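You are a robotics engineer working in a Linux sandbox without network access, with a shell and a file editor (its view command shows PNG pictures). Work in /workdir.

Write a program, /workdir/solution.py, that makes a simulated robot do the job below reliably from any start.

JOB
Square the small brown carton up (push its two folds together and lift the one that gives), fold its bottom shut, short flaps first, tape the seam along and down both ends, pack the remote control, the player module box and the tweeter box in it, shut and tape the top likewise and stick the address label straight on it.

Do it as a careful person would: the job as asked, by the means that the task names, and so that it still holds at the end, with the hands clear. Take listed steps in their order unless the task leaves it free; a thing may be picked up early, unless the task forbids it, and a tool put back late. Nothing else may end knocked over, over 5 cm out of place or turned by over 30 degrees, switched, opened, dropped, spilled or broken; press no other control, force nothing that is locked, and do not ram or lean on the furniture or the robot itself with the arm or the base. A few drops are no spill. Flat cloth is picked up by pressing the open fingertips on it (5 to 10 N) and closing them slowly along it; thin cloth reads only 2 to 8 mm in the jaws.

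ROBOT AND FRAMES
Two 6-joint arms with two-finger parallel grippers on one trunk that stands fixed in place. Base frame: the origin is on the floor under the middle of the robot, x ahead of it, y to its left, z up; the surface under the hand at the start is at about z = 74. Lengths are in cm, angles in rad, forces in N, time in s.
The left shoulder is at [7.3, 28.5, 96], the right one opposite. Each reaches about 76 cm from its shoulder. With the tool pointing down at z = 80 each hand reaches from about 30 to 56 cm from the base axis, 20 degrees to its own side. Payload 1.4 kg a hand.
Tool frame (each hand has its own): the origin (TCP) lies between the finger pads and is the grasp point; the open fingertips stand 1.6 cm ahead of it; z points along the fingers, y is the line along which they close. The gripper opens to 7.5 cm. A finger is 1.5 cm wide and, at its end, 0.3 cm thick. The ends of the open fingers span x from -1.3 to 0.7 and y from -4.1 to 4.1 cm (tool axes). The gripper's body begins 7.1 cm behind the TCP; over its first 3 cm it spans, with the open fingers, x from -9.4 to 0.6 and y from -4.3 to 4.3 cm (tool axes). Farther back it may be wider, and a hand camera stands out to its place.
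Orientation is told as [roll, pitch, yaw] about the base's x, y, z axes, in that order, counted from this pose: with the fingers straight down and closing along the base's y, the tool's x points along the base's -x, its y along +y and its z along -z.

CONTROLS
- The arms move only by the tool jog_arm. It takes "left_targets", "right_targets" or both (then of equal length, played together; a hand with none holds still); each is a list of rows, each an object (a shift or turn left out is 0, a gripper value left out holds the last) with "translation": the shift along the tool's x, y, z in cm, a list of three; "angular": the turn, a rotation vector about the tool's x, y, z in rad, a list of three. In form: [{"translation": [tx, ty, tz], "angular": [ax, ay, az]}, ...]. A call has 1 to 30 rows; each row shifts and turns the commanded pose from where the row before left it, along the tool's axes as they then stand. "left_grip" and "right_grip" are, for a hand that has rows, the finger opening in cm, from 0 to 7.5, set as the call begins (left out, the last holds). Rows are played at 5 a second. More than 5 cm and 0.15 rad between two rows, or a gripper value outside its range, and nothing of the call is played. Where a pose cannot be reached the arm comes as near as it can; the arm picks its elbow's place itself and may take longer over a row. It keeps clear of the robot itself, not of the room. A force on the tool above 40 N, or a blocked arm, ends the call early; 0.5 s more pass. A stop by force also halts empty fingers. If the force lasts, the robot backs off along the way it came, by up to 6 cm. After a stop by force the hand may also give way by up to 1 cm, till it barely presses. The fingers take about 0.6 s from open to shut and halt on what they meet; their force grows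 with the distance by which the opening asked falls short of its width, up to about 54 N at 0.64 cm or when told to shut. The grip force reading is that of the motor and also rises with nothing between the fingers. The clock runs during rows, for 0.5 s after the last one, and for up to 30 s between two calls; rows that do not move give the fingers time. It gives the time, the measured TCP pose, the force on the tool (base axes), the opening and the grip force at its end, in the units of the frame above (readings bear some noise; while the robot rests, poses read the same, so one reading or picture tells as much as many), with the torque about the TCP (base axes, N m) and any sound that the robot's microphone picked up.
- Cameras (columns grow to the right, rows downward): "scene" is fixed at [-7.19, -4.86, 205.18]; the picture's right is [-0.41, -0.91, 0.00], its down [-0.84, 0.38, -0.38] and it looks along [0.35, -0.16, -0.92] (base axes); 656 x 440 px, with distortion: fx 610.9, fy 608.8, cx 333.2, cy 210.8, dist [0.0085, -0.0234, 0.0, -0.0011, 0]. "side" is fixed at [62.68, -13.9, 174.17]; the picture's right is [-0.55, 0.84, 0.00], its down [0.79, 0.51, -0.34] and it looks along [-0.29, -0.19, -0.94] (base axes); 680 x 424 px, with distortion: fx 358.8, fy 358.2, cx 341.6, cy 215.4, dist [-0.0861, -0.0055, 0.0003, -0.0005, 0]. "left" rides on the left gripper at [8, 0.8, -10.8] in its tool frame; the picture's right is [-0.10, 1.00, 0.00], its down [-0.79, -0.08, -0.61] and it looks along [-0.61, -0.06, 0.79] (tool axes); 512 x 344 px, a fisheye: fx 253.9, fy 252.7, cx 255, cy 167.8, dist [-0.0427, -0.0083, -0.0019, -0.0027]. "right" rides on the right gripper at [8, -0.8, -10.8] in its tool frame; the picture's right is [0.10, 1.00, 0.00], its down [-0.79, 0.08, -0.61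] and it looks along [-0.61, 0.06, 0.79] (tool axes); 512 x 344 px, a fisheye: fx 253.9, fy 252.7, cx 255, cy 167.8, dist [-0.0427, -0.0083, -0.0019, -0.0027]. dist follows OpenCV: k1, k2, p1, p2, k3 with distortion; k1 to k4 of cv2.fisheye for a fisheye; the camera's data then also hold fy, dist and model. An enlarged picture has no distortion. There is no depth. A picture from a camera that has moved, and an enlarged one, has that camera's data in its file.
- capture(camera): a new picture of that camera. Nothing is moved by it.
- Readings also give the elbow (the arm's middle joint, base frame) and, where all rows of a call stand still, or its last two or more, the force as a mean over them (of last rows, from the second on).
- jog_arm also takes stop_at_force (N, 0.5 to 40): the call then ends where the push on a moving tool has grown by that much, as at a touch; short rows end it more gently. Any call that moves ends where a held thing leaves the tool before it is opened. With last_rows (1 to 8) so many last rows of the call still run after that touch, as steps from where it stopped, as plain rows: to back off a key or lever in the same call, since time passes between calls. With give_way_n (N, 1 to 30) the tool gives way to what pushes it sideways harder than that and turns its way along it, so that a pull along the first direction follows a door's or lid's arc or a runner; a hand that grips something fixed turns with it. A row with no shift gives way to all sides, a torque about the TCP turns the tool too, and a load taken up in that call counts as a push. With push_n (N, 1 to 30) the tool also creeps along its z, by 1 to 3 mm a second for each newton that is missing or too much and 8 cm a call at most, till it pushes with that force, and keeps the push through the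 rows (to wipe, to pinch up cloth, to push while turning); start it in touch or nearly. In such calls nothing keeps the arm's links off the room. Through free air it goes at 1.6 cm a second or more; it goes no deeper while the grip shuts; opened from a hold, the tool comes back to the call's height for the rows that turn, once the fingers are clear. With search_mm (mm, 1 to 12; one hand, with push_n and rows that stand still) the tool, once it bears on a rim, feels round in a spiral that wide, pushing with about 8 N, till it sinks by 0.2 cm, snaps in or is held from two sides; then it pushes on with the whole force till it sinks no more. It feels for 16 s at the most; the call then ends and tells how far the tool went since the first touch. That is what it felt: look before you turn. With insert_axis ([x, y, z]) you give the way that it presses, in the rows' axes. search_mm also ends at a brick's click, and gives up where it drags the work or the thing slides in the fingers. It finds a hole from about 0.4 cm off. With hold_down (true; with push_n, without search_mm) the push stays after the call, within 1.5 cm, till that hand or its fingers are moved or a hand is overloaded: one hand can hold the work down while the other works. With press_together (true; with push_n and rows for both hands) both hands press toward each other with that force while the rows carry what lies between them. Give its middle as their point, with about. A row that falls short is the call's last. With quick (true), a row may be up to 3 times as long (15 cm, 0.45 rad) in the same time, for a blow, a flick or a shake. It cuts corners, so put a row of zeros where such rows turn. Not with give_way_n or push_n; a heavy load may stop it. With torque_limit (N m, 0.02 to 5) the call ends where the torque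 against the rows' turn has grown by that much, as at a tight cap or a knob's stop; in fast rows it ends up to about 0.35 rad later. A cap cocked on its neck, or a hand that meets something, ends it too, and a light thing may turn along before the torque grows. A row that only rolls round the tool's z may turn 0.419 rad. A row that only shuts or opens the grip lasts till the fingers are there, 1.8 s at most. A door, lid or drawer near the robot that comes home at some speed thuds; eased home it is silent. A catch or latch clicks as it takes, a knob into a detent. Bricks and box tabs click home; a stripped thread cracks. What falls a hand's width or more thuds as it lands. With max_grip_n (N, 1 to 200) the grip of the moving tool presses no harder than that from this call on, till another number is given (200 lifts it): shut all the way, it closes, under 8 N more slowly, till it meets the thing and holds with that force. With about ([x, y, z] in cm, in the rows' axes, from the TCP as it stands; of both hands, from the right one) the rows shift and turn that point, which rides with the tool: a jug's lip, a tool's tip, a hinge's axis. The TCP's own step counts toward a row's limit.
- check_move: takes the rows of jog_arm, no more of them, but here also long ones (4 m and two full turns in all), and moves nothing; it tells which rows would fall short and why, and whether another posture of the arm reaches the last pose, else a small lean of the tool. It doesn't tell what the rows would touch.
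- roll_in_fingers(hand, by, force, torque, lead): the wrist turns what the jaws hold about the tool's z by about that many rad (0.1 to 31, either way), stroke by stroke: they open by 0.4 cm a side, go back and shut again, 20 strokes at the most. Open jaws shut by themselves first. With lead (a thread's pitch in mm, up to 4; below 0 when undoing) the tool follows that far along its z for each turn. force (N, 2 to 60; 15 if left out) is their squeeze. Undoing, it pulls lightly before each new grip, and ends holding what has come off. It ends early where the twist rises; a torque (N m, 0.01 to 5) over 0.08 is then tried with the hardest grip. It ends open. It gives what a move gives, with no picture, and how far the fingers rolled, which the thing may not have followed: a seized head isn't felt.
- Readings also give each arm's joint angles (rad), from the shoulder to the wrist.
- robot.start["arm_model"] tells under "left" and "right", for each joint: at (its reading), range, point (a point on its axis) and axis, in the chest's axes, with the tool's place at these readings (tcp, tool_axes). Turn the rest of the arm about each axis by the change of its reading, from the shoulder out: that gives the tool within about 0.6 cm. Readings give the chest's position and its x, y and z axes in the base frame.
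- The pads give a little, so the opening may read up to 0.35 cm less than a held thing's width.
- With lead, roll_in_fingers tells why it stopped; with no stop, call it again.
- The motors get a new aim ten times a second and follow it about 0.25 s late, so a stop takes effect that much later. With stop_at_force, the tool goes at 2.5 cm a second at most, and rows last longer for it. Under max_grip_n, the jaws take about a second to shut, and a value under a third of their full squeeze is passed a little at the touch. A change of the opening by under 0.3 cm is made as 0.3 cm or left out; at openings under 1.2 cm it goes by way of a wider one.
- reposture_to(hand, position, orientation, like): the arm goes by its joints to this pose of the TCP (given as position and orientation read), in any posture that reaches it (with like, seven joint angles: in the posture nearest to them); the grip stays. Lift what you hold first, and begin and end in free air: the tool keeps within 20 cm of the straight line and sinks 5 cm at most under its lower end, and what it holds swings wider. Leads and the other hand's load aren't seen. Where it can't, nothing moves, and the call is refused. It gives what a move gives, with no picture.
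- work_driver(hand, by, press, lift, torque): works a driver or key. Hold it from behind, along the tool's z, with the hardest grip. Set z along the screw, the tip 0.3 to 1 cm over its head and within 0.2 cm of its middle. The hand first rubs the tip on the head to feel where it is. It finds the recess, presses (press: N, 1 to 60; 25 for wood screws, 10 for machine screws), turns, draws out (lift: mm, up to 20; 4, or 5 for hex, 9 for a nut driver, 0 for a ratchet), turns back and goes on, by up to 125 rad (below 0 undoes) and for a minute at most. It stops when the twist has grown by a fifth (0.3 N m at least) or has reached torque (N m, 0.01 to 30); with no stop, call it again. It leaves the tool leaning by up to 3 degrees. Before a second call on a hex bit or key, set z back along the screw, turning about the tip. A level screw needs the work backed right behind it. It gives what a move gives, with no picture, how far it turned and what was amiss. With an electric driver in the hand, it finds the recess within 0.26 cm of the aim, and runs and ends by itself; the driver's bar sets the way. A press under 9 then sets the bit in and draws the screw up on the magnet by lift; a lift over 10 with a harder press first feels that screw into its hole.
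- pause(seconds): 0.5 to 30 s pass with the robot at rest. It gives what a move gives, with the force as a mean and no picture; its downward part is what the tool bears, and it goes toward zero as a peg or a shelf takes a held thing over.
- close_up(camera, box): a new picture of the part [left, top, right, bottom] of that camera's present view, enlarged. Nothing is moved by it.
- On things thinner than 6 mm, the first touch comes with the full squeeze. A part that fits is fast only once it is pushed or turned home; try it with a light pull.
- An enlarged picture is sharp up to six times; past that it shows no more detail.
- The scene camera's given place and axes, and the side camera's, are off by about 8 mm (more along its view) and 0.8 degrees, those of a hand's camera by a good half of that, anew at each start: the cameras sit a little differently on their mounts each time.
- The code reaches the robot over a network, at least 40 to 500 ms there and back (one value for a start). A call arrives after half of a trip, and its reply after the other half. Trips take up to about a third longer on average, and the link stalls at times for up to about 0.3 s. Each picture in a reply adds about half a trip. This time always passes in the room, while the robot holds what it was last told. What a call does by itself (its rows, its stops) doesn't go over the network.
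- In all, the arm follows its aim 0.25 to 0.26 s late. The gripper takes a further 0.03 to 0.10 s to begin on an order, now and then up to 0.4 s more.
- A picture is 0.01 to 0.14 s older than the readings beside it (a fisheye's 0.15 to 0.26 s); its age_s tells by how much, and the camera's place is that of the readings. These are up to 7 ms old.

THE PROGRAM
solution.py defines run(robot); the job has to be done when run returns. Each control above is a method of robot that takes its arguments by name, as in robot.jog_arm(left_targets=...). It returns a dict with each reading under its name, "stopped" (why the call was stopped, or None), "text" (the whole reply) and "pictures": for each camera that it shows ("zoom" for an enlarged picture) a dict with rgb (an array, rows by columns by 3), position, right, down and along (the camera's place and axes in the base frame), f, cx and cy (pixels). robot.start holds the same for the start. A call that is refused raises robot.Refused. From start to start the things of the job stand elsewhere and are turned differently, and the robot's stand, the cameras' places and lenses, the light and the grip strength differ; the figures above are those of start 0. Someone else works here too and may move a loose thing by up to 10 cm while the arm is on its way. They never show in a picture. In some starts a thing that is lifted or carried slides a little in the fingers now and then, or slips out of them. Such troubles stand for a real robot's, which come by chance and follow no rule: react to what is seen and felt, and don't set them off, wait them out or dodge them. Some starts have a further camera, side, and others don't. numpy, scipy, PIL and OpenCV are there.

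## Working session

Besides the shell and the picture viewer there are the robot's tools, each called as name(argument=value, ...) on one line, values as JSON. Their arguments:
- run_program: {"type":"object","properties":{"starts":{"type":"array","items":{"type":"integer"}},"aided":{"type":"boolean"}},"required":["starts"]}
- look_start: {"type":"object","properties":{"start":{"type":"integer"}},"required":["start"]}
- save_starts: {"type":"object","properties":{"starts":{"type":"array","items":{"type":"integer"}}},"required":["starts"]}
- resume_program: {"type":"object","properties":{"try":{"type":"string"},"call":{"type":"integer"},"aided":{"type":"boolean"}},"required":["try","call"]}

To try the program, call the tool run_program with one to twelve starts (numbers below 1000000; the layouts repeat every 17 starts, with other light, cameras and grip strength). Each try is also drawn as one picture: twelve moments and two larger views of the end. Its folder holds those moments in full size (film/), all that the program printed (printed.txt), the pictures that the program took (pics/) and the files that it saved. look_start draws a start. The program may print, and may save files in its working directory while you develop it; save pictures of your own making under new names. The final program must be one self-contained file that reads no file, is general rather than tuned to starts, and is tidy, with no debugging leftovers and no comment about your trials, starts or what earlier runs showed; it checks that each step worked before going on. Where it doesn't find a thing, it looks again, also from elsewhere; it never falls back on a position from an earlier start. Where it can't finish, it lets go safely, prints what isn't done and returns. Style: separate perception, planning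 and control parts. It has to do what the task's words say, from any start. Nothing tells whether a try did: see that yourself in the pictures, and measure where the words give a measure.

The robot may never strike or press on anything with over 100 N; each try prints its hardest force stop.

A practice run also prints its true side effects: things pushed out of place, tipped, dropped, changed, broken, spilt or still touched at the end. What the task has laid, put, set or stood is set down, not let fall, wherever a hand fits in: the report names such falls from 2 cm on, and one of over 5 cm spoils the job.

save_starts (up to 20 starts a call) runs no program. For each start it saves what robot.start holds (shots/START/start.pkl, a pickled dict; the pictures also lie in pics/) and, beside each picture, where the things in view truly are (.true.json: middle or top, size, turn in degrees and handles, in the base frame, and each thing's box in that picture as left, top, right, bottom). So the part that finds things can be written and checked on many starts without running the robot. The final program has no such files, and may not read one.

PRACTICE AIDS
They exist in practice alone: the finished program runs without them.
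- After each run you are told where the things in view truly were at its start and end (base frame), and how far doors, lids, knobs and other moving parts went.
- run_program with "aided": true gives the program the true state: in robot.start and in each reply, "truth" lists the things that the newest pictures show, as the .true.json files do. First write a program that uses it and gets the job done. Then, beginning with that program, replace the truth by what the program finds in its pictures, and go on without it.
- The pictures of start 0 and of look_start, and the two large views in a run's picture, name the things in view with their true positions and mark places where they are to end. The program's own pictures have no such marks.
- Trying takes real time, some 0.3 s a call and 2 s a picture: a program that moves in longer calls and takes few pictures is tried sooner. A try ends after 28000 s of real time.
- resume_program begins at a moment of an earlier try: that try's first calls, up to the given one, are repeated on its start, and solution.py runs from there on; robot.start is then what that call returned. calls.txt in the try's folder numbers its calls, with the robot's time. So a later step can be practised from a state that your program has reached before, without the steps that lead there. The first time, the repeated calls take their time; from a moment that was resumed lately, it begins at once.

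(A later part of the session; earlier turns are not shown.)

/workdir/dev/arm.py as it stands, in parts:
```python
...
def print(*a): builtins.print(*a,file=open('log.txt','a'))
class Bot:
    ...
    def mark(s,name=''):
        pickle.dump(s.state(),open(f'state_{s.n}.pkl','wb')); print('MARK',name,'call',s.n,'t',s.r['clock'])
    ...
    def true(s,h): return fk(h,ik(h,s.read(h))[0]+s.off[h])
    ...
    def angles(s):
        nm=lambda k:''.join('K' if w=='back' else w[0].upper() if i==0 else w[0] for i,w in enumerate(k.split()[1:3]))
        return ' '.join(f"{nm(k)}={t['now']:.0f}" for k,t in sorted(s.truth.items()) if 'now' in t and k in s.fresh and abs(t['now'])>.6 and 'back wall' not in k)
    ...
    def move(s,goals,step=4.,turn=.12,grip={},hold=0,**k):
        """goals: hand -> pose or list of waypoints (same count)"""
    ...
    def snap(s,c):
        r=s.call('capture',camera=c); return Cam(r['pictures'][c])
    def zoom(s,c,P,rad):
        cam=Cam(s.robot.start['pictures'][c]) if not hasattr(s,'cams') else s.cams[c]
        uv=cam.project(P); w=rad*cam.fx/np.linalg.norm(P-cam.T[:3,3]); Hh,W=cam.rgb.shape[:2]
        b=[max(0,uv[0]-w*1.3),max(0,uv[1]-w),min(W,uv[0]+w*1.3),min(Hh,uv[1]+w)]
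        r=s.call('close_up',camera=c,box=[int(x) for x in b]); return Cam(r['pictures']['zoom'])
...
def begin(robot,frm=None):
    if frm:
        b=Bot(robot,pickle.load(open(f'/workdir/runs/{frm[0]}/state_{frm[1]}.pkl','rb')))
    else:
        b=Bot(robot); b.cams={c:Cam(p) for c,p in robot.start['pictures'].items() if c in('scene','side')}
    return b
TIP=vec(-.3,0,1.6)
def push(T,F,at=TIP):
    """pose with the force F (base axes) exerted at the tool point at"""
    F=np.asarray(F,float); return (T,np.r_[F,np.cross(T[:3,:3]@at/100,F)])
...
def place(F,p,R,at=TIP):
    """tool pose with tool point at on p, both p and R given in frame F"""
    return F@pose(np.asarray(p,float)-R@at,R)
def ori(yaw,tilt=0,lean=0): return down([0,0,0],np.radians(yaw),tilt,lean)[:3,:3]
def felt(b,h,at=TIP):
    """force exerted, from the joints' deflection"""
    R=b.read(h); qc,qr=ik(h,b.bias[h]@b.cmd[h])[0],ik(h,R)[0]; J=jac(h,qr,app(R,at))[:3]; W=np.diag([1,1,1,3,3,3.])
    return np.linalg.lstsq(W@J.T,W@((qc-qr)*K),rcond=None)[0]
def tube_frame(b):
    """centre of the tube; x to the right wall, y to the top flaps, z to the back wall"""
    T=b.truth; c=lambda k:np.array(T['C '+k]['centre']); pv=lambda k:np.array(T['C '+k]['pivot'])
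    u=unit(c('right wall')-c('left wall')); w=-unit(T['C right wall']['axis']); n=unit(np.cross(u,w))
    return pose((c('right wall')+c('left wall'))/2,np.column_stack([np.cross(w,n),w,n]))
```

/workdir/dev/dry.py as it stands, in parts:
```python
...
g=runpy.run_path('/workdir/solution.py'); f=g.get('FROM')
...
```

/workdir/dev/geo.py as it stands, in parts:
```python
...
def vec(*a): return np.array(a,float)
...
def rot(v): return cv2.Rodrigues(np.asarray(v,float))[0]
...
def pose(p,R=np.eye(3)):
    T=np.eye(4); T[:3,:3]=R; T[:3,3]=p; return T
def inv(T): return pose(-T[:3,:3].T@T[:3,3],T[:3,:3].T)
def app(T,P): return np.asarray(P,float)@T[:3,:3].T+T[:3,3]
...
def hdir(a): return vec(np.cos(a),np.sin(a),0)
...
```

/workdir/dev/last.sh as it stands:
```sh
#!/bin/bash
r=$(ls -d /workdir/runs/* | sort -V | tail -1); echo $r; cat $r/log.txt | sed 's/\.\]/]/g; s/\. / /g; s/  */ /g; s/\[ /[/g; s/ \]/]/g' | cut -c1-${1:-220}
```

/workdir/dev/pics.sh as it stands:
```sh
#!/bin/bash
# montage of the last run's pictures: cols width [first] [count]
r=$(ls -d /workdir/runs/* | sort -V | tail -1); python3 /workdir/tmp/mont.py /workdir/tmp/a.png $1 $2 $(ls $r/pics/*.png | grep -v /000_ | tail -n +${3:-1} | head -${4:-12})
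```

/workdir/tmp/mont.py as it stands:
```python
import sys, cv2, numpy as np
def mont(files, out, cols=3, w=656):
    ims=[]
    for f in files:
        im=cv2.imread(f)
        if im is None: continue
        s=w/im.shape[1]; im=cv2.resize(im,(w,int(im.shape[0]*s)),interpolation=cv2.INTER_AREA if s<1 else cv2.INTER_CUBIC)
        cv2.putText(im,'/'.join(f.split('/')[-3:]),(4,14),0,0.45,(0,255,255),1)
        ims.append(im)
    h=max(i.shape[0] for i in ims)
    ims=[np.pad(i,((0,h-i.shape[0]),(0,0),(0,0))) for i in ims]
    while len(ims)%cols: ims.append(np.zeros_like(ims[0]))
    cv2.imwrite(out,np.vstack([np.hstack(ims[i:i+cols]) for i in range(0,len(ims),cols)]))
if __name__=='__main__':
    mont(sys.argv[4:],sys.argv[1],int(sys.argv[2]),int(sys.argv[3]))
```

View /workdir/tmp/a.png

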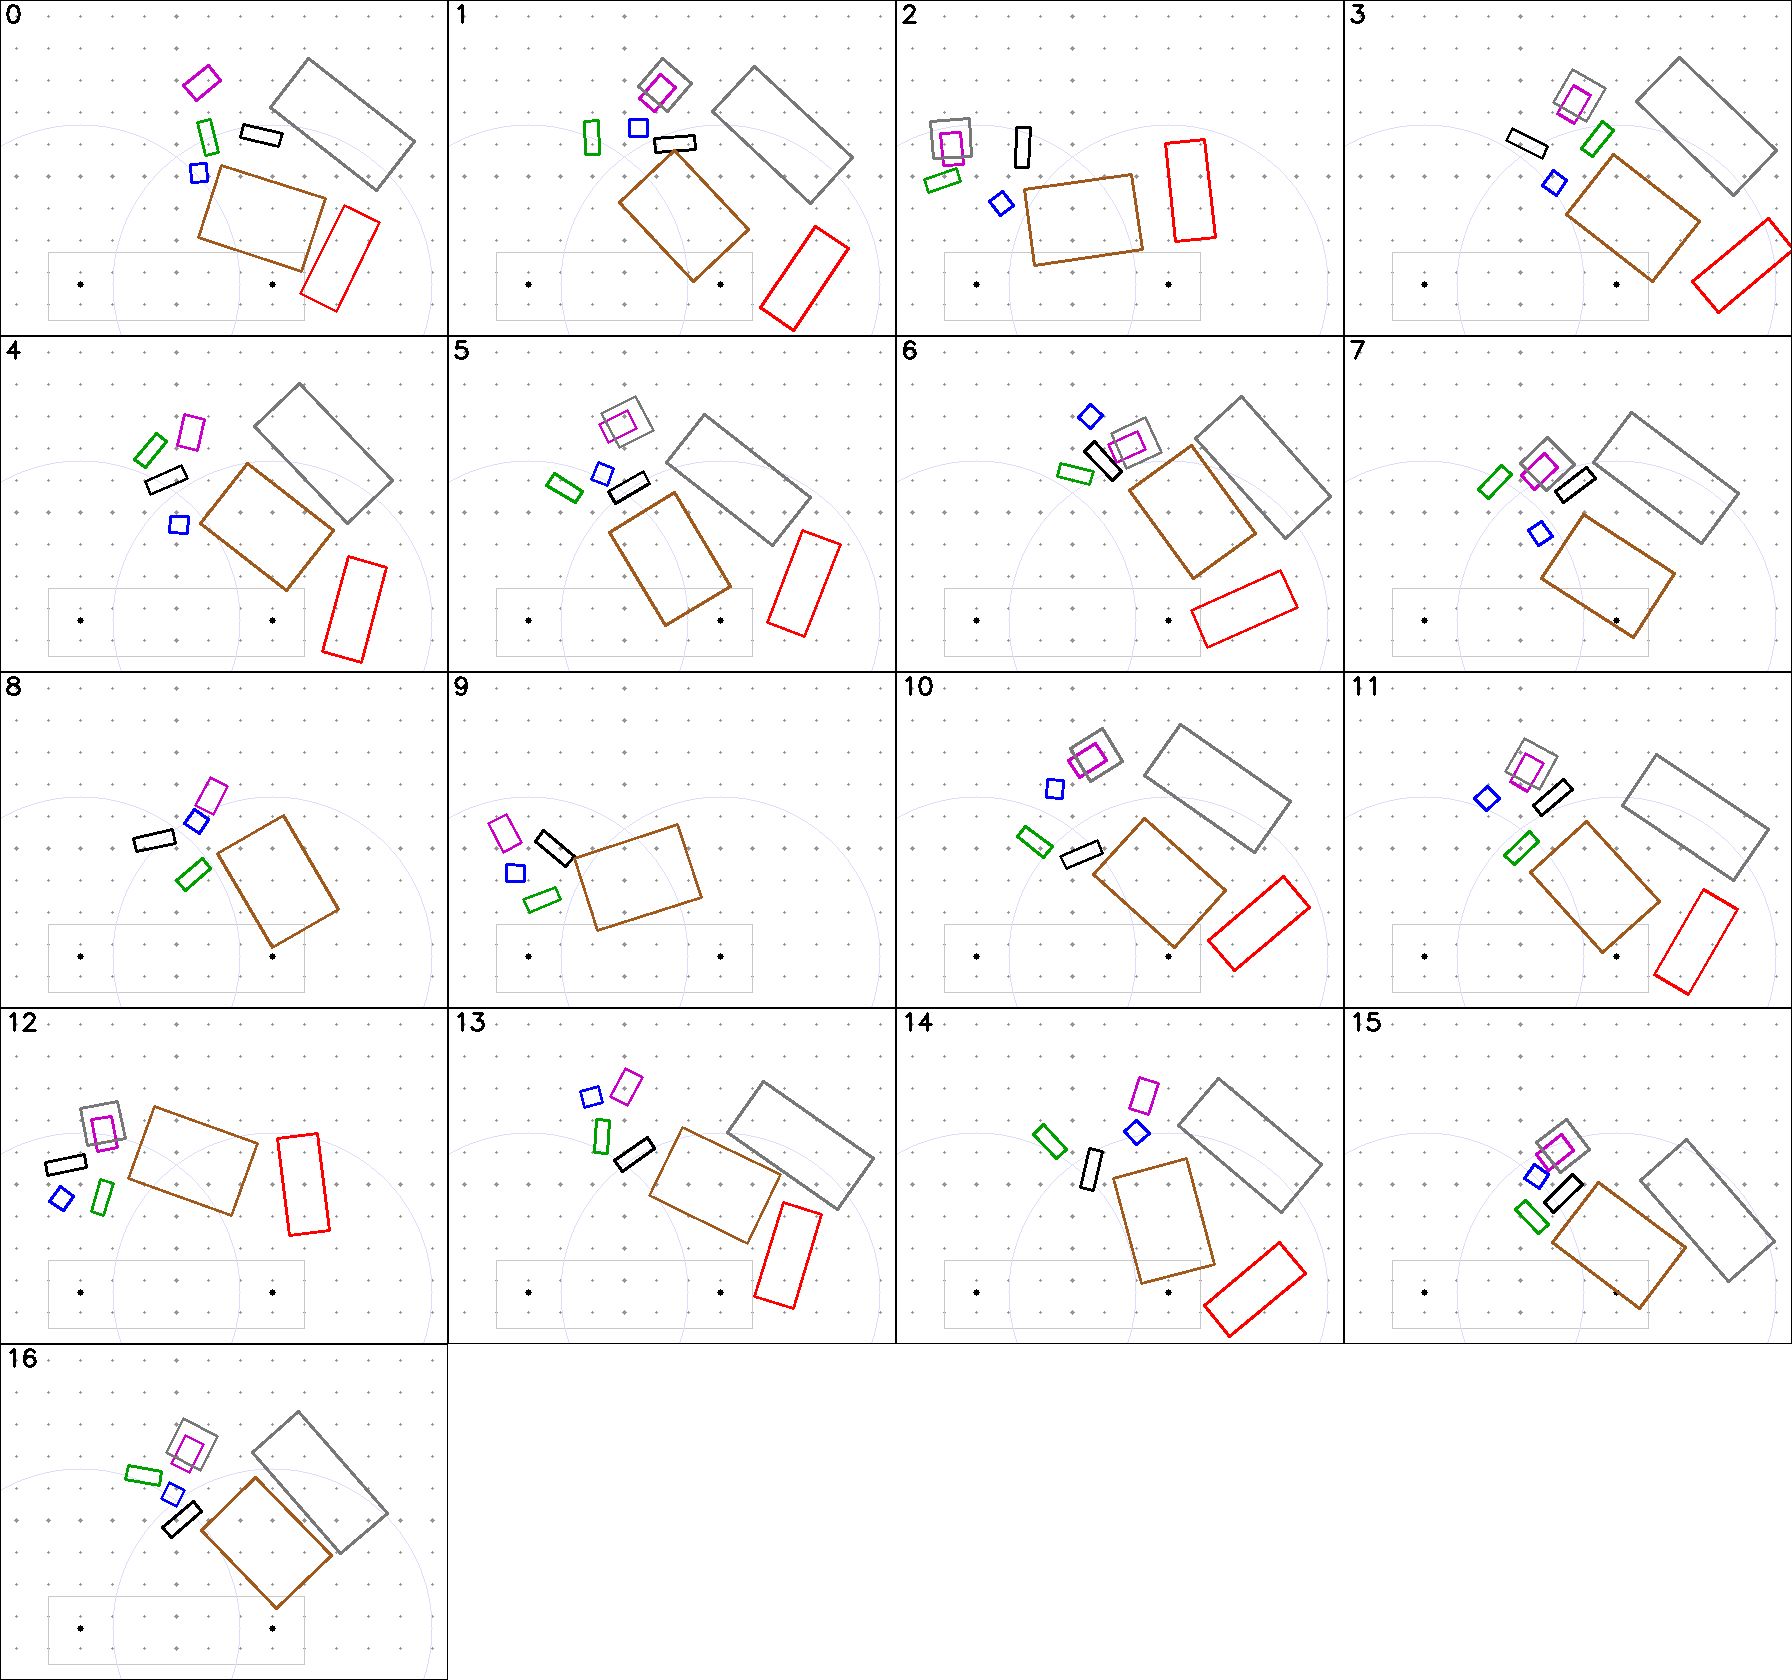

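```bash
cd /workdir; cat >> dev/arm.py <<'EOF'
def tube_state(b):
    C=tube_frame(b); y=C[:3,1]; yaw=np.arctan2(C[1,0],C[0,0]); v=hdir(yaw+np.pi/2)
    return C[:3,3],yaw,np.degrees(np.arctan2(-y[2],y@v))
def pinch(c,yaw,gap,f,fz=0,tilt=0):
    F=pose(c,rot(Z*yaw)); u=F[:3,0]
    return {h:push(place(F,[s*(10.3+gap),0,0],ori(90,tilt,s*.6)),-s*f*u+fz*Z) for h,s in(('left',-1),('right',1))}
def seq(L): return {h:[g[h] for g in L] for h in L[0]}
EOF
cat > solution.py <<'EOF'
import sys; sys.path.insert(0,'/workdir/dev'); sys.dont_write_bytecode=True
from arm import *
FROM=('023_start12',78)
def run(robot):
    b=begin(robot,FROM)
    b.snap('side'); c,yaw,a=tube_state(b); v=hdir(yaw+np.pi/2); u=hdir(yaw); C=tube_frame(b)
    for k,t in b.truth.items():
        if k.startswith('C') and 'centre' in t: print(k,app(inv(C),t['centre']).round(1),app(inv(C),t['pivot']).round(1))
    def show(t):
        b.snap('side'); c,yw,a=tube_state(b); C=tube_frame(b)
        print(b.n,t,c.round(1),round(np.degrees(yw)),'roll',round(a),b.angles(),[app(inv(C),app(b.true(h),TIP)).round(1) for h in H],[(felt(b,h)@rot(Z*yaw)).round(1) for h in H])
    b.move(seq([pinch(c+12*Z,yaw,3,0),pinch(c,yaw,2.5,0)]),grip={h:0 for h in H}); show('ready')
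    b.move(seq([pinch(c,yaw,0,0),pinch(c,yaw,0,5)]),step=1); show('pinch')
    b.move(pinch(c+2.5*Z,yaw,0,5,.45),step=1); show('lift')
    c=c-8*v; b.move(seq([pinch(c+2.5*Z,yaw,0,5,.45),pinch(c,yaw,0,5,-1)]),step=1.5); show('down'); b.mark()
    piv=c+11.7*v-(c[2]-74)*Z; arc=lambda a:piv+rot(-u*np.radians(a))@(c-piv)
    for a0 in (0,30,60):
        b.move(seq([pinch(arc(a),yaw,0,5,-1) for a in range(a0+10,a0+31,10)]),step=1.5); show(a0+30)
    b.mark()
EOF
python3 dev/dry.py 12 2>&1 | tail -5
```

```text
    ~~~~~~~~^^^^^^^^^^^^^^^^^^^^^^^^^^^^^^^^^^^^^^^^^^^^^^^^^^^^^^^^^^^^^^^^^^^^^^^
  File "/workdir/solution.py", line 8, in run
    if k.startswith('C') and 'centre' in t: print(k,app(inv(C),t['centre']).round(1),app(inv(C),t['pivot']).round(1))
                                                                                                ~^^^^^^^^^
KeyError: 'pivot'
```

resume_program(try="023_start12", call=78, aided=true)

```text
start 12: the program crashed; ended at 142 s after 1 calls; force stops 0; side effects: none; picture: runs/024_start12/film.png
truly, at the start (base frame, cm): remote control middle [46.0, 34.4, 74.9], turned -169.0 degrees; small brown carton inside top [45.6, 2.7, 81.3], turned -110.0 degrees; player module box middle [35.8, 23.0, 75.4], turned 163.0 degrees; tweeter box middle [35.4, 35.7, 75.8], turned 145.0 degrees; address label middle [55.7, 22.3, 81.5], turned -79.0 degrees; small brown carton back bottom flap middle [37.0, -9.1, 75.1], turned to 0.0 degrees (shut 90.0, open 0.0); small brown carton right bottom flap middle [36.4, -12.1, 74.4], turned to -0.0 degrees (shut 90.0, open 0.0); small brown carton front bottom flap middle [41.7, 4.1, 74.2], turned to 0.0 degrees (shut 90.0, open 0.0); small brown carton left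 bottom flap middle [43.1, 6.8, 74.8], turned to 0.0 degrees (shut 90.0, open 0.0); small brown carton back wall middle [44.9, -11.9, 75.1], turned to 178.0 degrees (shut 90.0, open 0.0); small brown carton left wall middle [50.6, 4.1, 74.8], turned to 2.0 degrees (shut 90.0, open 0.0); label feeder middle [58.9, 22.9, 77.7], turned -79.0 degrees; small brown carton back top flap middle [52.8, -14.7, 75.1], turned to 0.0 degrees (shut 90.0, open 0.0); small brown carton front top flap middle [57.5, -1.5, 74.2], turned to 0.0 degrees (shut 90.0, open 0.0); small brown carton left top flap middle [58.2, 1.4, 74.8], turned to 0.0 degrees (shut 90.0, open 0.0); red tape gun middle [39.8, -39.8, 76.9], turned 7.0 degrees
truly, at the end (base frame, cm): small brown carton middle [40.1, 1.0, 74.2], turned -106.0 degrees; remote control middle [46.0, 34.4, 74.9], turned -169.0 degrees; player module box middle [35.8, 23.0, 75.4], turned 163.0 degrees; tweeter box middle [35.4, 35.7, 75.8], turned 145.0 degrees; address label middle [55.7, 22.3, 81.5], turned -79.0 degrees; small brown carton right wall middle [37.4, -8.6, 81.4], turned to 91.5 degrees (shut 90.0, open 0.0); small brown carton right bottom flap middle [29.7, -6.4, 81.4], turned to -0.1 degrees (shut 90.0, open 0.0); small brown carton right top flap middle [45.1, -10.7, 81.4], turned to -0.0 degrees (shut 90.0, open 0.0); small brown carton back wall middle [40.2, 1.4, 88.5], turned to 88.5 degrees (shut 90.0, open 0.0); small brown carton back bottom flap middle [32.1, 3.7, 88.5], turned to 0.5 degrees (shut 90.0, open 0.0); small brown carton back top flap middle [48.3, -0.8, 88.6], turned to -1.3 degrees (shut 90.0, open 0.0); small brown carton left bottom flap middle [35.2, 13.2, 81.4], turned to 0.0 degrees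 (shut 90.0, open 0.0); small brown carton front bottom flap middle [32.0, 3.3, 74.2], turned to 0.7 degrees (shut 90.0, open 0.0); small brown carton front top flap middle [48.2, -1.2, 74.2], turned to 0.1 degrees (shut 90.0, open 0.0); small brown carton left wall middle [42.9, 11.0, 81.4], turned to 91.5 degrees (shut 90.0, open 0.0); small brown carton left top flap middle [50.5, 8.8, 81.4], turned to 1.2 degrees (shut 90.0, open 0.0)
truly, parts that move: small brown carton back bottom flap turns from 90 (shut) to 0 (open) degrees: 0 at the start, 0 to 0.5 on the way, 0.5 at the end; small brown carton right bottom flap turns from 90 (shut) to 0 (open) degrees: -0 at the start, -0.1 to -0 on the way, -0.1 at the end; small brown carton front bottom flap turns from 90 (shut) to 0 (open) degrees: 0 at the start, 0 to 0.7 on the way, 0.7 at the end; small brown carton left bottom flap turns from 90 (shut) to 0 (open) degrees: 0 at the start, 0 to 0 on the way, 0 at the end; small brown carton back wall turns from 90 (shut) to 0 (open) degrees: 178 at the start, 45 to 178 on the way, 88.5 at the end; small brown carton left wall turns from 90 (shut) to 0 (open) degrees: 2 at the start, 2 to 135 on the way, 91.5 at the end; small brown carton back top flap turns from 90 (shut) to 0 (open) degrees: 0 at the start, -1.3 to 0 on the way, -1.3 at the end; small brown carton front top flap turns from 90 (shut) to 0 (open) degrees: 0 at the start, 0 to 0.1 on the way, 0.1 at the end
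Traceback (most recent call last):
  File "solution.py", line 8, in run
    if k.startswith('C') and 'centre' in t: print(k,app(inv(C),t['centre']).round(1),app(inv(C),t['pivot']).round(1))
                                                                                                ~^^^^^^^^^
KeyError: 'pivot'
```

```bash
cd /workdir; cat > solution.py <<'EOF'
import sys; sys.path.insert(0,'/workdir/dev'); sys.dont_write_bytecode=True
from arm import *
FROM=('023_start12',78)
def run(robot):
    b=begin(robot,FROM)
    b.snap('side'); c,yaw,a=tube_state(b); v=hdir(yaw+np.pi/2); u=hdir(yaw); C=tube_frame(b)
    for k,t in b.truth.items():
        if k.startswith('C') and 'pivot' in t and 'top' not in k: print(k,app(inv(C),t['centre']).round(1),app(inv(C),t['pivot']).round(1))
    def show(t):
        b.snap('side'); c,yw,a=tube_state(b); C=tube_frame(b)
        print(b.n,t,c.round(1),round(np.degrees(yw)),'roll',round(a),b.angles(),*[app(inv(C),app(b.true(h),TIP)).round(1) for h in H],*[(felt(b,h)@rot(Z*yaw)).round(1) for h in H])
    b.move(seq([pinch(c+12*Z,yaw,3,0),pinch(c,yaw,2.5,0)]),grip={h:0 for h in H}); show('ready')
    b.move(seq([pinch(c,yaw,0,0),pinch(c,yaw,0,5)]),step=1); show('pinch')
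    b.move(pinch(c+2.5*Z,yaw,0,5,.45),step=1); show('lift')
    c=c-8*v; b.move(seq([pinch(c+2.5*Z,yaw,0,5,.45),pinch(c,yaw,0,5,-1)]),step=1.5); show('down'); b.mark()
    piv=c+11.7*v-(c[2]-74)*Z; arc=lambda a:piv+rot(-u*np.radians(a))@(c-piv)
    for a0 in (0,30,60):
        b.move(seq([pinch(arc(a),yaw,0,5,-1) for a in range(a0+10,a0+31,10)]),step=1.5); show(a0+30)
    b.mark()
EOF
cat dev/dry.py; python3 dev/dry.py 12 2>&1 | tail -5; cat log.txt 2>/dev/null | grep -i -E "unreach|flex"
```

```text
import sys,pickle,json,glob,runpy,os
sys.path.insert(0,'/workdir/dev')
from geo import *
class Fake:
    class Refused(Exception): pass
    def __init__(s,n,frm=None):
        s.start=pickle.load(open(f'/workdir/shots/{n}/start.pkl','rb')); s.start['truth']=list(pickle.load(open('/workdir/tmp/M.pkl','rb'))[n%17].values())
        if frm: s.start.update(pickle.load(open(frm,'rb'))['r'])
        s.r={k:v for k,v in s.start.items() if k!='pictures'}; s.r['stopped']=None
        s.T={h:pose(s.r[h+'_position'],rpy2R(s.r[h+'_orientation'])) for h in('left','right')}
    def rep(s):
        for h,T in s.T.items(): s.r[h+'_position']=list(T[:3,3]); s.r[h+'_orientation']=list(R2rpy(T[:3,:3])); s.r[h+'_joint angles']=uncanon(h,ik(h,T)[0])
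        return dict(s.r)
    def jog_arm(s,**k):
        for h in s.T:
            for r in k.get(h+'_targets',[]):
                assert np.linalg.norm(r['translation'])<=5 and np.linalg.norm(r['angular'])<=.15,r
                s.T[h]=s.T[h]@pose(r['translation'],rot(r['angular']))
        return s.rep()
    def reposture_to(s,hand,position,orientation,like=None): s.T[hand]=pose(position,rpy2R(orientation)); return s.rep()
    def pause(s,**k): return s.rep()
    def capture(s,camera): return {'pictures':{camera:s.start['pictures'][camera]},'stopped':None}
    def close_up(s,camera,box): return {'pictures':{'zoom':s.start['pictures'][camera]},'stopped':None}
os.makedirs('/workdir/tmp/dry',exist_ok=True); os.chdir('/workdir/tmp/dry')
import dcal; dcal.calibrate=lambda h,d,F:(np.zeros(6),np.eye(4))
import arm; arm.print=print; arm.Bot.show=lambda *a,**k:None
g=runpy.run_path('/workdir/solution.py'); f=g.get('FROM')
g['run'](Fake(int(sys.argv[1]),f and f'/workdir/runs/{f[0]}/state_{f[1]}.pkl'))
89 30 [40.2  1.2 81.4] -106 roll 0  [-8.4 -2.9  5.3] [ 8.5 -2.   5.5] [-0.  -0.2  0.2] [ 1.9 -0.5  2.4]
91 60 [40.2  1.2 81.4] -106 roll 0  [-8.1  4.   6.8] [8.5 4.7 6.9] [ 0.1 -0.2  0.1] [ 1.4 -0.6  1.7]
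91 UNREACHABLE left [49.3  10.27 88.85] [-0.23  1.27  0.3   1.6   0.6   0.05] -0.07
93 90 [40.2  1.2 81.4] -106 roll 0  [-10.1   7.5   3.4] [ 8.3 11.3  4.7] [ 0.1 -0.2  0.1] [ 1.  -0.6  1.4]
MARK  call 93 t 141.0
```

```bash
cd /workdir; sed -i 's/def pinch(c,yaw,gap,f,fz=0,tilt=0)/def pinch(c,yaw,gap,f,fz=0,tilt=.3)/' dev/arm.py; python3 dev/dry.py 12 2>&1 | grep -E "UNRE|FLEX|Error"
```

```text
(no output)
```

resume_program(try="023_start12", call=78, aided=true)

```text
start 12: the program ran to its end; ended at 162 s after 15 calls; force stops 0; side effects: pk carton right is still touched; pk carton left is still touched; picture: runs/025_start12/film.png
truly, at the start (base frame, cm): remote control middle [46.0, 34.4, 74.9], turned -169.0 degrees; small brown carton inside top [45.6, 2.7, 81.3], turned -110.0 degrees; player module box middle [35.8, 23.0, 75.4], turned 163.0 degrees; tweeter box middle [35.4, 35.7, 75.8], turned 145.0 degrees; address label middle [55.7, 22.3, 81.5], turned -79.0 degrees; small brown carton back bottom flap middle [37.0, -9.1, 75.1], turned to 0.0 degrees (shut 90.0, open 0.0); small brown carton right bottom flap middle [36.4, -12.1, 74.4], turned to -0.0 degrees (shut 90.0, open 0.0); small brown carton front bottom flap middle [41.7, 4.1, 74.2], turned to 0.0 degrees (shut 90.0, open 0.0); small brown carton left bottom flap middle [43.1, 6.8, 74.8], turned to 0.0 degrees (shut 90.0, open 0.0); small brown carton back wall middle [44.9, -11.9, 75.1], turned to 178.0 degrees (shut 90.0, open 0.0); small brown carton left wall middle [50.6, 4.1, 74.8], turned to 2.0 degrees (shut 90.0, open 0.0); label feeder middle [58.9, 22.9, 77.7], turned -79.0 degrees; small brown carton back top flap middle [52.8, -14.7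, 75.1], turned to 0.0 degrees (shut 90.0, open 0.0); small brown carton front top flap middle [57.5, -1.5, 74.2], turned to 0.0 degrees (shut 90.0, open 0.0); small brown carton left top flap middle [58.2, 1.4, 74.8], turned to 0.0 degrees (shut 90.0, open 0.0); red tape gun middle [39.8, -39.8, 76.9], turned 7.0 degrees
truly, at the end (base frame, cm): small brown carton middle [50.1, -1.8, 77.9], turned -106.0 degrees; remote control middle [46.0, 34.4, 74.9], turned -169.0 degrees; player module box middle [35.8, 23.0, 75.4], turned 163.0 degrees; tweeter box middle [35.4, 35.7, 75.8], turned 145.0 degrees; address label middle [55.7, 22.3, 81.5], turned -79.0 degrees; small brown carton left wall middle [53.3, 8.1, 85.2], turned to 91.4 degrees (shut 90.0, open 0.0); small brown carton right wall middle [47.6, -11.5, 85.0], turned to 91.4 degrees (shut 90.0, open 0.0); small brown carton left bottom flap middle [45.6, 10.3, 85.5], turned to 0.0 degrees (shut 90.0, open 0.0); small brown carton right bottom flap middle [39.9, -9.3, 85.3], turned to -0.1 degrees (shut 90.0, open 0.0); small brown carton right top flap middle [55.2, -13.7, 84.7], turned to -0.0 degrees (shut 90.0, open 0.0); small brown carton left top flap middle [60.9, 5.8, 84.9], turned to 1.2 degrees (shut 90.0, open 0.0); small brown carton back wall middle [50.7, -1.7, 92.3], turned to 88.6 degrees (shut 90.0, open 0.0); small brown carton back bottom flap middle [42.7, 0.7, 92.5], turned to 0.5 degrees (shut 90.0, open 0.0); small brown carton front bottom flap middle [42.1, 0.6, 78.3], turned to 0.7 degrees (shut 90.0, open 0.0); small brown carton back top flap middle [58.7, -4.0, 92.1], turned to -1.3 degrees (shut 90.0, open 0.0); small brown carton front top flap middle [58.2, -4.1, 77.6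], turned to 0.2 degrees (shut 90.0, open 0.0)
truly, parts that move: small brown carton back bottom flap turns from 90 (shut) to 0 (open) degrees: 0 at the start, 0 to 0.5 on the way, 0.5 at the end; small brown carton right bottom flap turns from 90 (shut) to 0 (open) degrees: -0 at the start, -0.1 to -0 on the way, -0.1 at the end; small brown carton front bottom flap turns from 90 (shut) to 0 (open) degrees: 0 at the start, 0 to 0.7 on the way, 0.7 at the end; small brown carton left bottom flap turns from 90 (shut) to 0 (open) degrees: 0 at the start, 0 to 0 on the way, 0 at the end; small brown carton back wall turns from 90 (shut) to 0 (open) degrees: 178 at the start, 88.5 to 178 on the way, 88.6 at the end; small brown carton left wall turns from 90 (shut) to 0 (open) degrees: 2 at the start, 2 to 91.5 on the way, 91.4 at the end; small brown carton back top flap turns from 90 (shut) to 0 (open) degrees: 0 at the start, -1.3 to 0 on the way, -1.3 at the end; small brown carton front top flap turns from 90 (shut) to 0 (open) degrees: 0 at the start, 0 to 0.2 on the way, 0.2 at the end
```

```bash
cd /workdir; dev/last.sh; dev/pics.sh 3 500
```

```text
/workdir/runs/025_start12
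C back bottom flap [-0.2 -8.4 7.1] [-0.2 -4.9 7.1]
C right bottom flap [10.1 -8 0] [10.2 -4.5 0]
C front bottom flap [0.2 -8.4 -7.2] [0.2 -4.9 -7.2]
C left bottom flap [-10.2 -8 0] [-10.2 -4.5 0]
C back wall [-0.2 -0 7.1] [9.8 -0 6.9]
C left wall [-10.2 -0 0] [-10.2 -0 7]
C right wall [10.2 0 0] [10.2 0 -7.1]
81 ready [40.2 1.2 81.4] -106 roll 0 Kt=-1 Fb=1 Lt=1 Lw=92 Rw=92 [-12.9 0.2 0.1] [12.7 0.3 -0.1] [0.3 -0.2 -0.2] [1.5 -0.8 2]
83 pinch [40.2 1.3 81.4] -106 roll 0 Kt=-1 Fb=1 Lt=1 Lw=92 Rw=92 [-9.6 -0.2 -0.3] [10 -0 0.2] [3.1 -0.4 1.6] [-3.4 -0.1 1]
85 lift [40.2 1.3 83.6] -106 roll 1 Kt=-1 Fb=1 Lt=1 Lw=92 Rw=92 [-9.6 -0.1 -0.2] [10 0 0.3] [2.8 -0.7 2.8] [-2.2 -0.5 3.3]
87 down [32.6 3.4 81.4] -106 roll 0 Kt=-1 Fb=1 Lt=1 Lw=91 Rw=91 [-9.8 -0.3 -0.3] [10 -0.1 0.2] [2.8 -0.5 1.2] [-3.8 -0 -0.1]
MARK call 87 t 153.3
89 30 [37.4 2 86] -106 roll 1 Kt=-1 Fb=1 Lt=1 Lw=91 Rw=91 [-9.7 -0.2 -0.3] [10.1 -0.1 0.2] [3 -0.2 0.7] [-2.3 -0.3 1.9]
91 60 [43.8 0.2 87.4] -106 roll 1 Kt=-1 Fb=1 Lt=1 Lw=91 Rw=91 [-9.6 -0.1 -0.2] [10.1 0 0.2] [3.3 0.1 0.6] [-2.8 -0 1.1]
93 90 [50.4 -1.7 85.1] -106 roll 2 Kt=-1 Fb=1 Lt=1 Lw=91 Rw=91 [-9.6 -0.1 0.1] [10 -0.1 0.2] [3.3 -0.1 0.4] [-3.3 0 0.9]
MARK call 93 t 161.6
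```

```bash
cd /workdir; cat > solution.py <<'EOF'
import sys; sys.path.insert(0,'/workdir/dev'); sys.dont_write_bytecode=True
from arm import *
FROM=('023_start12',78)
def run(robot):
    b=begin(robot,FROM)
    b.snap('side'); c,yaw,a=tube_state(b); v=hdir(yaw+np.pi/2); u=hdir(yaw); C=tube_frame(b)
    def show(t):
        b.snap('side'); c,yw,a=tube_state(b); C=tube_frame(b)
        print(b.n,t,c.round(1),round(np.degrees(yw)),'roll',round(a),b.angles(),*[app(inv(C),app(b.true(h),TIP)).round(1) for h in H],*[(felt(b,h)@rot(Z*yaw)).round(1) for h in H])
    t0=1.05
    b.move(seq([pinch(c+12*Z,yaw,3,0,0,.7),pinch(c,yaw,2.5,0,0,t0)]),grip={h:0 for h in H})
    b.move(seq([pinch(c,yaw,0,0,0,t0),pinch(c,yaw,0,6,0,t0)]),step=1); show('pinch')
    yaw=np.radians(-90); v=hdir(yaw+np.pi/2); u=hdir(yaw)
    c=vec(35,-3,74+15.5); a=70; t1=t0-np.radians(a)
    b.move(seq([pinch(b.aim['left'][:3,3]*0+tube_state(b)[0]+4*Z,tube_state(b)[1],0,6,.45,t0),pinch(c,yaw,0,6,.45,t1)]),step=2,turn=.08); show('turned')
    a=tube_state(b)[2]
    r=lambda a:rot(-u*np.radians(a))@(-11.8*v+7.3*Z); piv=c-r(a); piv[2]=74
    b.move(seq([pinch(piv+r(x),yaw,0,6,-1,t1) for x in np.linspace(a,90,4)]),step=1); show('rolled')
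    c=tube_state(b)[0]
    b.move(seq([pinch(c,yaw,0,0,0,t1),pinch(c,yaw,3,0,0,t1),pinch(c+16*Z,yaw,4,0,0,.3)]),step=2); show('free'); b.mark()
    c,yaw,_=tube_state(b); F=pose([*c[:2],74+11.9+4.5],rot(Z*yaw)); u=F[:3,0]
    def short(th,r=4.5,out=0,lean=.5,f=0):
        t=np.radians(th); return {h:push(place(F,[s*(10.2-r*np.sin(t)+(.2+out)*np.cos(t)),0,r*np.cos(t)+(.2+out)*np.sin(t)],ori(90,.2,s*lean)),f*(-s*np.cos(t)*u-np.sin(t)*Z)) for h,s in(('left',-1),('right',1))}
    b.move(seq([short(0,out=2)]+[short(a,f=1.5) for a in (0,20,40,60)]),step=1.5); show(60)
    b.move(seq([short(a,f=1.5) for a in (75,90)]),step=1.5); show(90)
    b.move(seq([short(a,f=1.5) for a in (105,120)]),step=1.5); show(120)
    b.move(seq([short(a,f=2) for a in (135,140)]),step=1.5); show(140)
    b.move(seq([short(a) for a in (120,100,80,60,30)]+[short(10,r=12)]),step=1.5); show('free'); b.mark()
EOF
python3 dev/dry.py 12 2>&1 | grep -E "UNRE|FLEX|Error"
```

```text
84 UNREACHABLE left [54.03  8.2  87.15] [-0.22  1.36  0.24  1.55  0.62 -0.27] -0.38
85 UNREACHABLE left [51.74  8.2  87.84] [-0.23  1.34  0.24  1.57  0.62 -0.28] -0.17
87 UNREACHABLE left [54.03  8.2  87.15] [-0.22  1.36  0.24  1.55  0.62 -0.27] -0.38
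AssertionError: {'translation': [6.092949397504192, 0.7542418131389894, 2.1238082459050958], 'angular': [0.05090615532803873, 0.009125254912155626, 0.018865665741712813]}
```

resume_program(try="023_start12", call=78, aided=true)

```text
start 12: the program ran to its end; ended at 177 s after 20 calls; force stops 0; side effects: none; picture: runs/026_start12/film.png
truly, at the start (base frame, cm): remote control middle [46.0, 34.4, 74.9], turned -169.0 degrees; small brown carton inside top [45.6, 2.7, 81.3], turned -110.0 degrees; player module box middle [35.8, 23.0, 75.4], turned 163.0 degrees; tweeter box middle [35.4, 35.7, 75.8], turned 145.0 degrees; address label middle [55.7, 22.3, 81.5], turned -79.0 degrees; small brown carton back bottom flap middle [37.0, -9.1, 75.1], turned to 0.0 degrees (shut 90.0, open 0.0); small brown carton right bottom flap middle [36.4, -12.1, 74.4], turned to -0.0 degrees (shut 90.0, open 0.0); small brown carton front bottom flap middle [41.7, 4.1, 74.2], turned to 0.0 degrees (shut 90.0, open 0.0); small brown carton left bottom flap middle [43.1, 6.8, 74.8], turned to 0.0 degrees (shut 90.0, open 0.0); small brown carton back wall middle [44.9, -11.9, 75.1], turned to 178.0 degrees (shut 90.0, open 0.0); small brown carton left wall middle [50.6, 4.1, 74.8], turned to 2.0 degrees (shut 90.0, open 0.0); label feeder middle [58.9, 22.9, 77.7], turned -79.0 degrees; small brown carton back top flap middle [52.8, -14.7, 75.1], turned to 0.0 degrees (shut 90.0, open 0.0); small brown carton front top flap middle [57.5, -1.5, 74.2], turned to 0.0 degrees (shut 90.0, open 0.0); small brown carton left top flap middle [58.2, 1.4, 74.8], turned to 0.0 degrees (shut 90.0, open 0.0); red tape gun middle [39.8, -39.8, 76.9],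 turned 7.0 degrees
truly, at the end (base frame, cm): small brown carton middle [33.2, -2.5, 85.9], turned -91.0 degrees; remote control middle [46.0, 34.4, 74.9], turned -169.0 degrees; small brown carton inside top [40.4, -2.7, 90.1], turned -91.0 degrees; player module box middle [35.8, 23.0, 75.4], turned 163.0 degrees; tweeter box middle [35.4, 35.7, 75.8], turned 145.0 degrees; address label middle [55.7, 22.3, 81.5], turned -79.0 degrees; small brown carton right bottom flap middle [40.2, -9.5, 92.0], turned to 62.1 degrees (shut 90.0, open 0.0); small brown carton left bottom flap middle [40.7, 4.5, 92.0], turned to 61.6 degrees (shut 90.0, open 0.0); small brown carton front bottom flap middle [33.3, -2.5, 94.3], turned to 0.7 degrees (shut 90.0, open 0.0); small brown carton back bottom flap middle [47.7, -2.5, 94.3], turned to -1.5 degrees (shut 90.0, open 0.0); small brown carton right wall middle [40.2, -12.7, 85.9], turned to 91.3 degrees (shut 90.0, open 0.0); small brown carton left wall middle [40.7, 7.7, 85.9], turned to 91.3 degrees (shut 90.0, open 0.0); small brown carton back wall middle [47.6, -2.5, 85.9], turned to 88.7 degrees (shut 90.0, open 0.0); small brown carton right top flap middle [40.2, -12.7, 77.9], turned to -0.0 degrees (shut 90.0, open 0.0); small brown carton left top flap middle [40.7, 7.6, 77.9], turned to 1.2 degrees (shut 90.0, open 0.0); small brown carton front top flap middle [33.4, -2.5, 77.5], turned to 2.0 degrees (shut 90.0, open 0.0)
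truly, parts that move: small brown carton back bottom flap turns from 90 (shut) to 0 (open) degrees: 0 at the start, -1.5 to 0.5 on the way, -1.5 at the end; small brown carton right bottom flap turns from 90 (shut) to 0 (open) degrees: -0 at the start, -0.1 to 112.2 on the way, 62.1 at the end; small brown carton front bottom flap turns from 90 (shut) to 0 (open) degrees: 0 at the start, 0 to 0.7 on the way, 0.7 at the end; small brown carton left bottom flap turns from 90 (shut) to 0 (open) degrees: 0 at the start, 0 to 112.3 on the way, 61.6 at the end; small brown carton back wall turns from 90 (shut) to 0 (open) degrees: 178 at the start, 87.9 to 178 on the way, 88.7 at the end; small brown carton left wall turns from 90 (shut) to 0 (open) degrees: 2 at the start, 2 to 92.1 on the way, 91.3 at the end; small brown carton back top flap turns from 90 (shut) to 0 (open) degrees: 0 at the start, -1.3 to 3.1 on the way, 3.1 at the end; small brown carton front top flap turns from 90 (shut) to 0 (open) degrees: 0 at the start, -2.5 to 2 on the way, 2 at the end
```

```bash
cd /workdir; dev/last.sh; dev/pics.sh 3 500 2 9
```

```text
/workdir/runs/026_start12
82 pinch [40.2 1.2 81.4] -106 roll 0 Kt=-1 Fb=1 Lt=1 Lw=91 Rw=91 [-9.6 -0.2 -0] [9.8 -0.1 0.4] [3.5 -1.8 1.6] [-4.5 -0.3 0.4]
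84 turned [34.5 -2.7 88.6] -92 roll 60 Kt=-1 Fb=1 Lt=1 Lw=91 Rw=91 [-9.8 -0.6 0.6] [10.3 -0.4 1.1] [5.1 -0 0.8] [-4.8 0.2 1.1]
86 rolled [40.8 -2.7 85.9] -91 roll 90 Kt=3 Fb=1 Lt=1 Lw=92 Rw=92 [-9.6 -0.1 0.6] [10.2 -0.1 1] [4.9 0.3 -1.1] [-5.2 0.6 -1.2]
88 free [40.7 -2.7 85.9] -91 roll 90 Fb=1 Lt=1 Lw=92 Rw=92 [-14.4 -15.8 -0.1] [14.3 -15.6 0.5] [-0.2 -0.3 0.7] [0.8 -0.5 1.6]
MARK call 88 t 161.4
90 60 [40.8 -2.4 85.9] -91 roll 90 Fb=1 Lb=24 Lt=1 Lw=91 Rb=27 Rw=91 [-8.5 -7.2 0.1] [8.8 -7.2 0.3] [7.2 0.7 -6.1] [-7.5 0.8 -6.2]
92 90 [41 -2.4 85.9] -91 roll 90 Fb=1 Ft=-2 Lb=73 Lt=1 Lw=91 Rb=76 Rw=91 [-6.8 -5.5 0.1] [7.3 -5.5 0.2] [4.8 0.5 -6.4] [-5.5 0.6 -7]
94 120 [41 -2.5 85.9] -91 roll 90 Fb=1 Ft=-2 Lb=105 Lt=1 Lw=92 Rb=107 Rw=92 [-6.1 -3.8 0.4] [6.4 -3.7 0.5] [1.5 0.2 -5.9] [-1.6 0.2 -6]
96 140 [41.4 -2.5 85.9] -91 roll 90 Fb=1 Ft=-2 Lb=112 Lt=1 Lw=92 Rb=112 Rw=92 [-6.2 -3.2 0.6] [6.7 -3.3 0.8] [-0.5 -0.2 -6.4] [-0.1 -0.1 -7.4]
98 free [40.4 -2.5 85.9] -91 roll 90 Kb=-2 Fb=1 Ft=2 Lb=62 Lt=1 Lw=91 Rb=62 Rw=91 [-8 -16.3 0.1] [8.6 -16.3 0.4] [-0.5 0.1 0.5] [-0.3 -0.1 -0]
MARK call 98 t 176.1
```

```bash
cd /workdir
cat > solution.py <<'EOF'
import sys; sys.path.insert(0,'/workdir/dev'); sys.dont_write_bytecode=True
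from arm import *
FROM=('026_start12',98)
def run(robot):
    b=begin(robot,FROM)
    b.snap('side'); c,yaw,a=tube_state(b); F=pose([*c[:2],74+11.9+4.9],rot(Z*yaw)); u,v=F[:3,0],F[:3,1]
    def show(t):
        b.snap('side'); c,yw,a=tube_state(b)
        print(b.n,t,c.round(1),round(np.degrees(yw)),'roll',round(a),b.angles(),*[app(inv(F),app(b.true(h),TIP)).round(1) for h in H],*[(felt(b,h)@rot(Z*yaw)).round(1) for h in H])
    def long(th,r=5.6,out=0,f=0,dz=0):
        t=np.radians(th); return {h:push(place(F,[s*.5,s*(7.15-r*np.sin(t)+(.9+out)*np.cos(t)),dz+r*np.cos(t)+(.3+out)*np.sin(t)],ori(90,.1,s*.45)),f*(-s*np.cos(t)*v-np.sin(t)*Z)) for h,s in(('left',-1),('right',1))}
    b.move(seq([long(0,out=1.5,dz=5),long(0,out=1.5),long(0,f=2)]),step=2); show(0)
    for a in (15,30,45,60,75,90,100):
        b.move(long(a,f=6),step=1); show(a)
    b.zoom('side',F[:3,3],16); b.mark()
    b.move(seq([long(a) for a in (90,75,60,45,30)]+[long(20,dz=6)]),step=1.5); show('free'); b.zoom('side',F[:3,3],16); b.mark()
EOF
python3 dev/dry.py 12 2>&1 | grep -E "UNRE|FLEX|Error"
```

```text
99 UNREACHABLE right [ 49.53  -3.92 102.8 ] [ 0.39  1.    0.24  1.62 -0.37  0.44] -0.28
116 UNREACHABLE right [ 46.06  -3.83 103.57] [ 0.42  0.96  0.24  1.65 -0.36  0.47] -0.12
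```

resume_program(try="026_start12", call=98, aided=true)

```text
start 12: the program ran to its end; ended at 201 s after 21 calls; force stops 0; side effects: none; picture: runs/027_start12/film.png
truly, at the start (base frame, cm): remote control middle [46.0, 34.4, 74.9], turned -169.0 degrees; small brown carton inside top [45.6, 2.7, 81.3], turned -110.0 degrees; player module box middle [35.8, 23.0, 75.4], turned 163.0 degrees; tweeter box middle [35.4, 35.7, 75.8], turned 145.0 degrees; address label middle [55.7, 22.3, 81.5], turned -79.0 degrees; small brown carton back bottom flap middle [37.0, -9.1, 75.1], turned to 0.0 degrees (shut 90.0, open 0.0); small brown carton right bottom flap middle [36.4, -12.1, 74.4], turned to -0.0 degrees (shut 90.0, open 0.0); small brown carton front bottom flap middle [41.7, 4.1, 74.2], turned to 0.0 degrees (shut 90.0, open 0.0); small brown carton left bottom flap middle [43.1, 6.8, 74.8], turned to 0.0 degrees (shut 90.0, open 0.0); small brown carton back wall middle [44.9, -11.9, 75.1], turned to 178.0 degrees (shut 90.0, open 0.0); small brown carton left wall middle [50.6, 4.1, 74.8], turned to 2.0 degrees (shut 90.0, open 0.0); label feeder middle [58.9, 22.9, 77.7], turned -79.0 degrees; small brown carton back top flap middle [52.8, -14.7, 75.1], turned to 0.0 degrees (shut 90.0, open 0.0); small brown carton front top flap middle [57.5, -1.5, 74.2], turned to 0.0 degrees (shut 90.0, open 0.0); small brown carton left top flap middle [58.2, 1.4, 74.8], turned to 0.0 degrees (shut 90.0, open 0.0); red tape gun middle [39.8, -39.8, 76.9], turned 7.0 degrees
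truly, at the end (base frame, cm): small brown carton middle [33.5, -2.3, 85.9], turned -91.0 degrees; remote control middle [46.0, 34.4, 74.9], turned -169.0 degrees; small brown carton inside top [40.6, -2.4, 90.1], turned -91.0 degrees; player module box middle [35.8, 23.0, 75.4], turned 163.0 degrees; tweeter box middle [35.4, 35.7, 75.8], turned 145.0 degrees; address label middle [55.7, 22.3, 81.5], turned -79.0 degrees; small brown carton back bottom flap middle [47.9, -3.2, 94.3], turned to -1.5 degrees (shut 90.0, open 0.0); small brown carton front bottom flap middle [33.5, -2.3, 94.3], turned to 0.6 degrees (shut 90.0, open 0.0); small brown carton right bottom flap middle [40.7, -9.8, 92.0], turned to 62.1 degrees (shut 90.0, open 0.0); small brown carton left bottom flap middle [40.6, 4.2, 91.8], turned to 66.0 degrees (shut 90.0, open 0.0); small brown carton back wall middle [47.8, -3.2, 85.9], turned to 92.8 degrees (shut 90.0, open 0.0); small brown carton right wall middle [40.5, -12.9, 85.9], turned to 87.2 degrees (shut 90.0, open 0.0); small brown carton left wall middle [40.8, 7.4, 85.9], turned to 87.2 degrees (shut 90.0, open 0.0); small brown carton back top flap middle [47.7, -3.2, 77.5], turned to 1.2 degrees (shut 90.0, open 0.0); small brown carton right top flap middle [40.5, -12.9, 77.9], turned to -0.0 degrees (shut 90.0, open 0.0); small brown carton front top flap middle [33.5, -2.3, 77.5], turned to 1.0 degrees (shut 90.0, open 0.0)
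truly, parts that move: small brown carton back bottom flap turns from 90 (shut) to 0 (open) degrees: 0 at the start, -1.5 to 0.5 on the way, -1.5 at the end; small brown carton right bottom flap turns from 90 (shut) to 0 (open) degrees: -0 at the start, -0.1 to 112.2 on the way, 62.1 at the end; small brown carton front bottom flap turns from 90 (shut) to 0 (open) degrees: 0 at the start, 0 to 0.7 on the way, 0.6 at the end; small brown carton left bottom flap turns from 90 (shut) to 0 (open) degrees: 0 at the start, 0 to 112.3 on the way, 66 at the end; small brown carton back wall turns from 90 (shut) to 0 (open) degrees: 178 at the start, 87.9 to 178 on the way, 92.8 at the end; small brown carton left wall turns from 90 (shut) to 0 (open) degrees: 2 at the start, 2 to 92.1 on the way, 87.2 at the end; small brown carton back top flap turns from 90 (shut) to 0 (open) degrees: 0 at the start, -1.3 to 3.1 on the way, 1.2 at the end; small brown carton front top flap turns from 90 (shut) to 0 (open) degrees: 0 at the start, -2.5 to 2 on the way, 1 at the end
```

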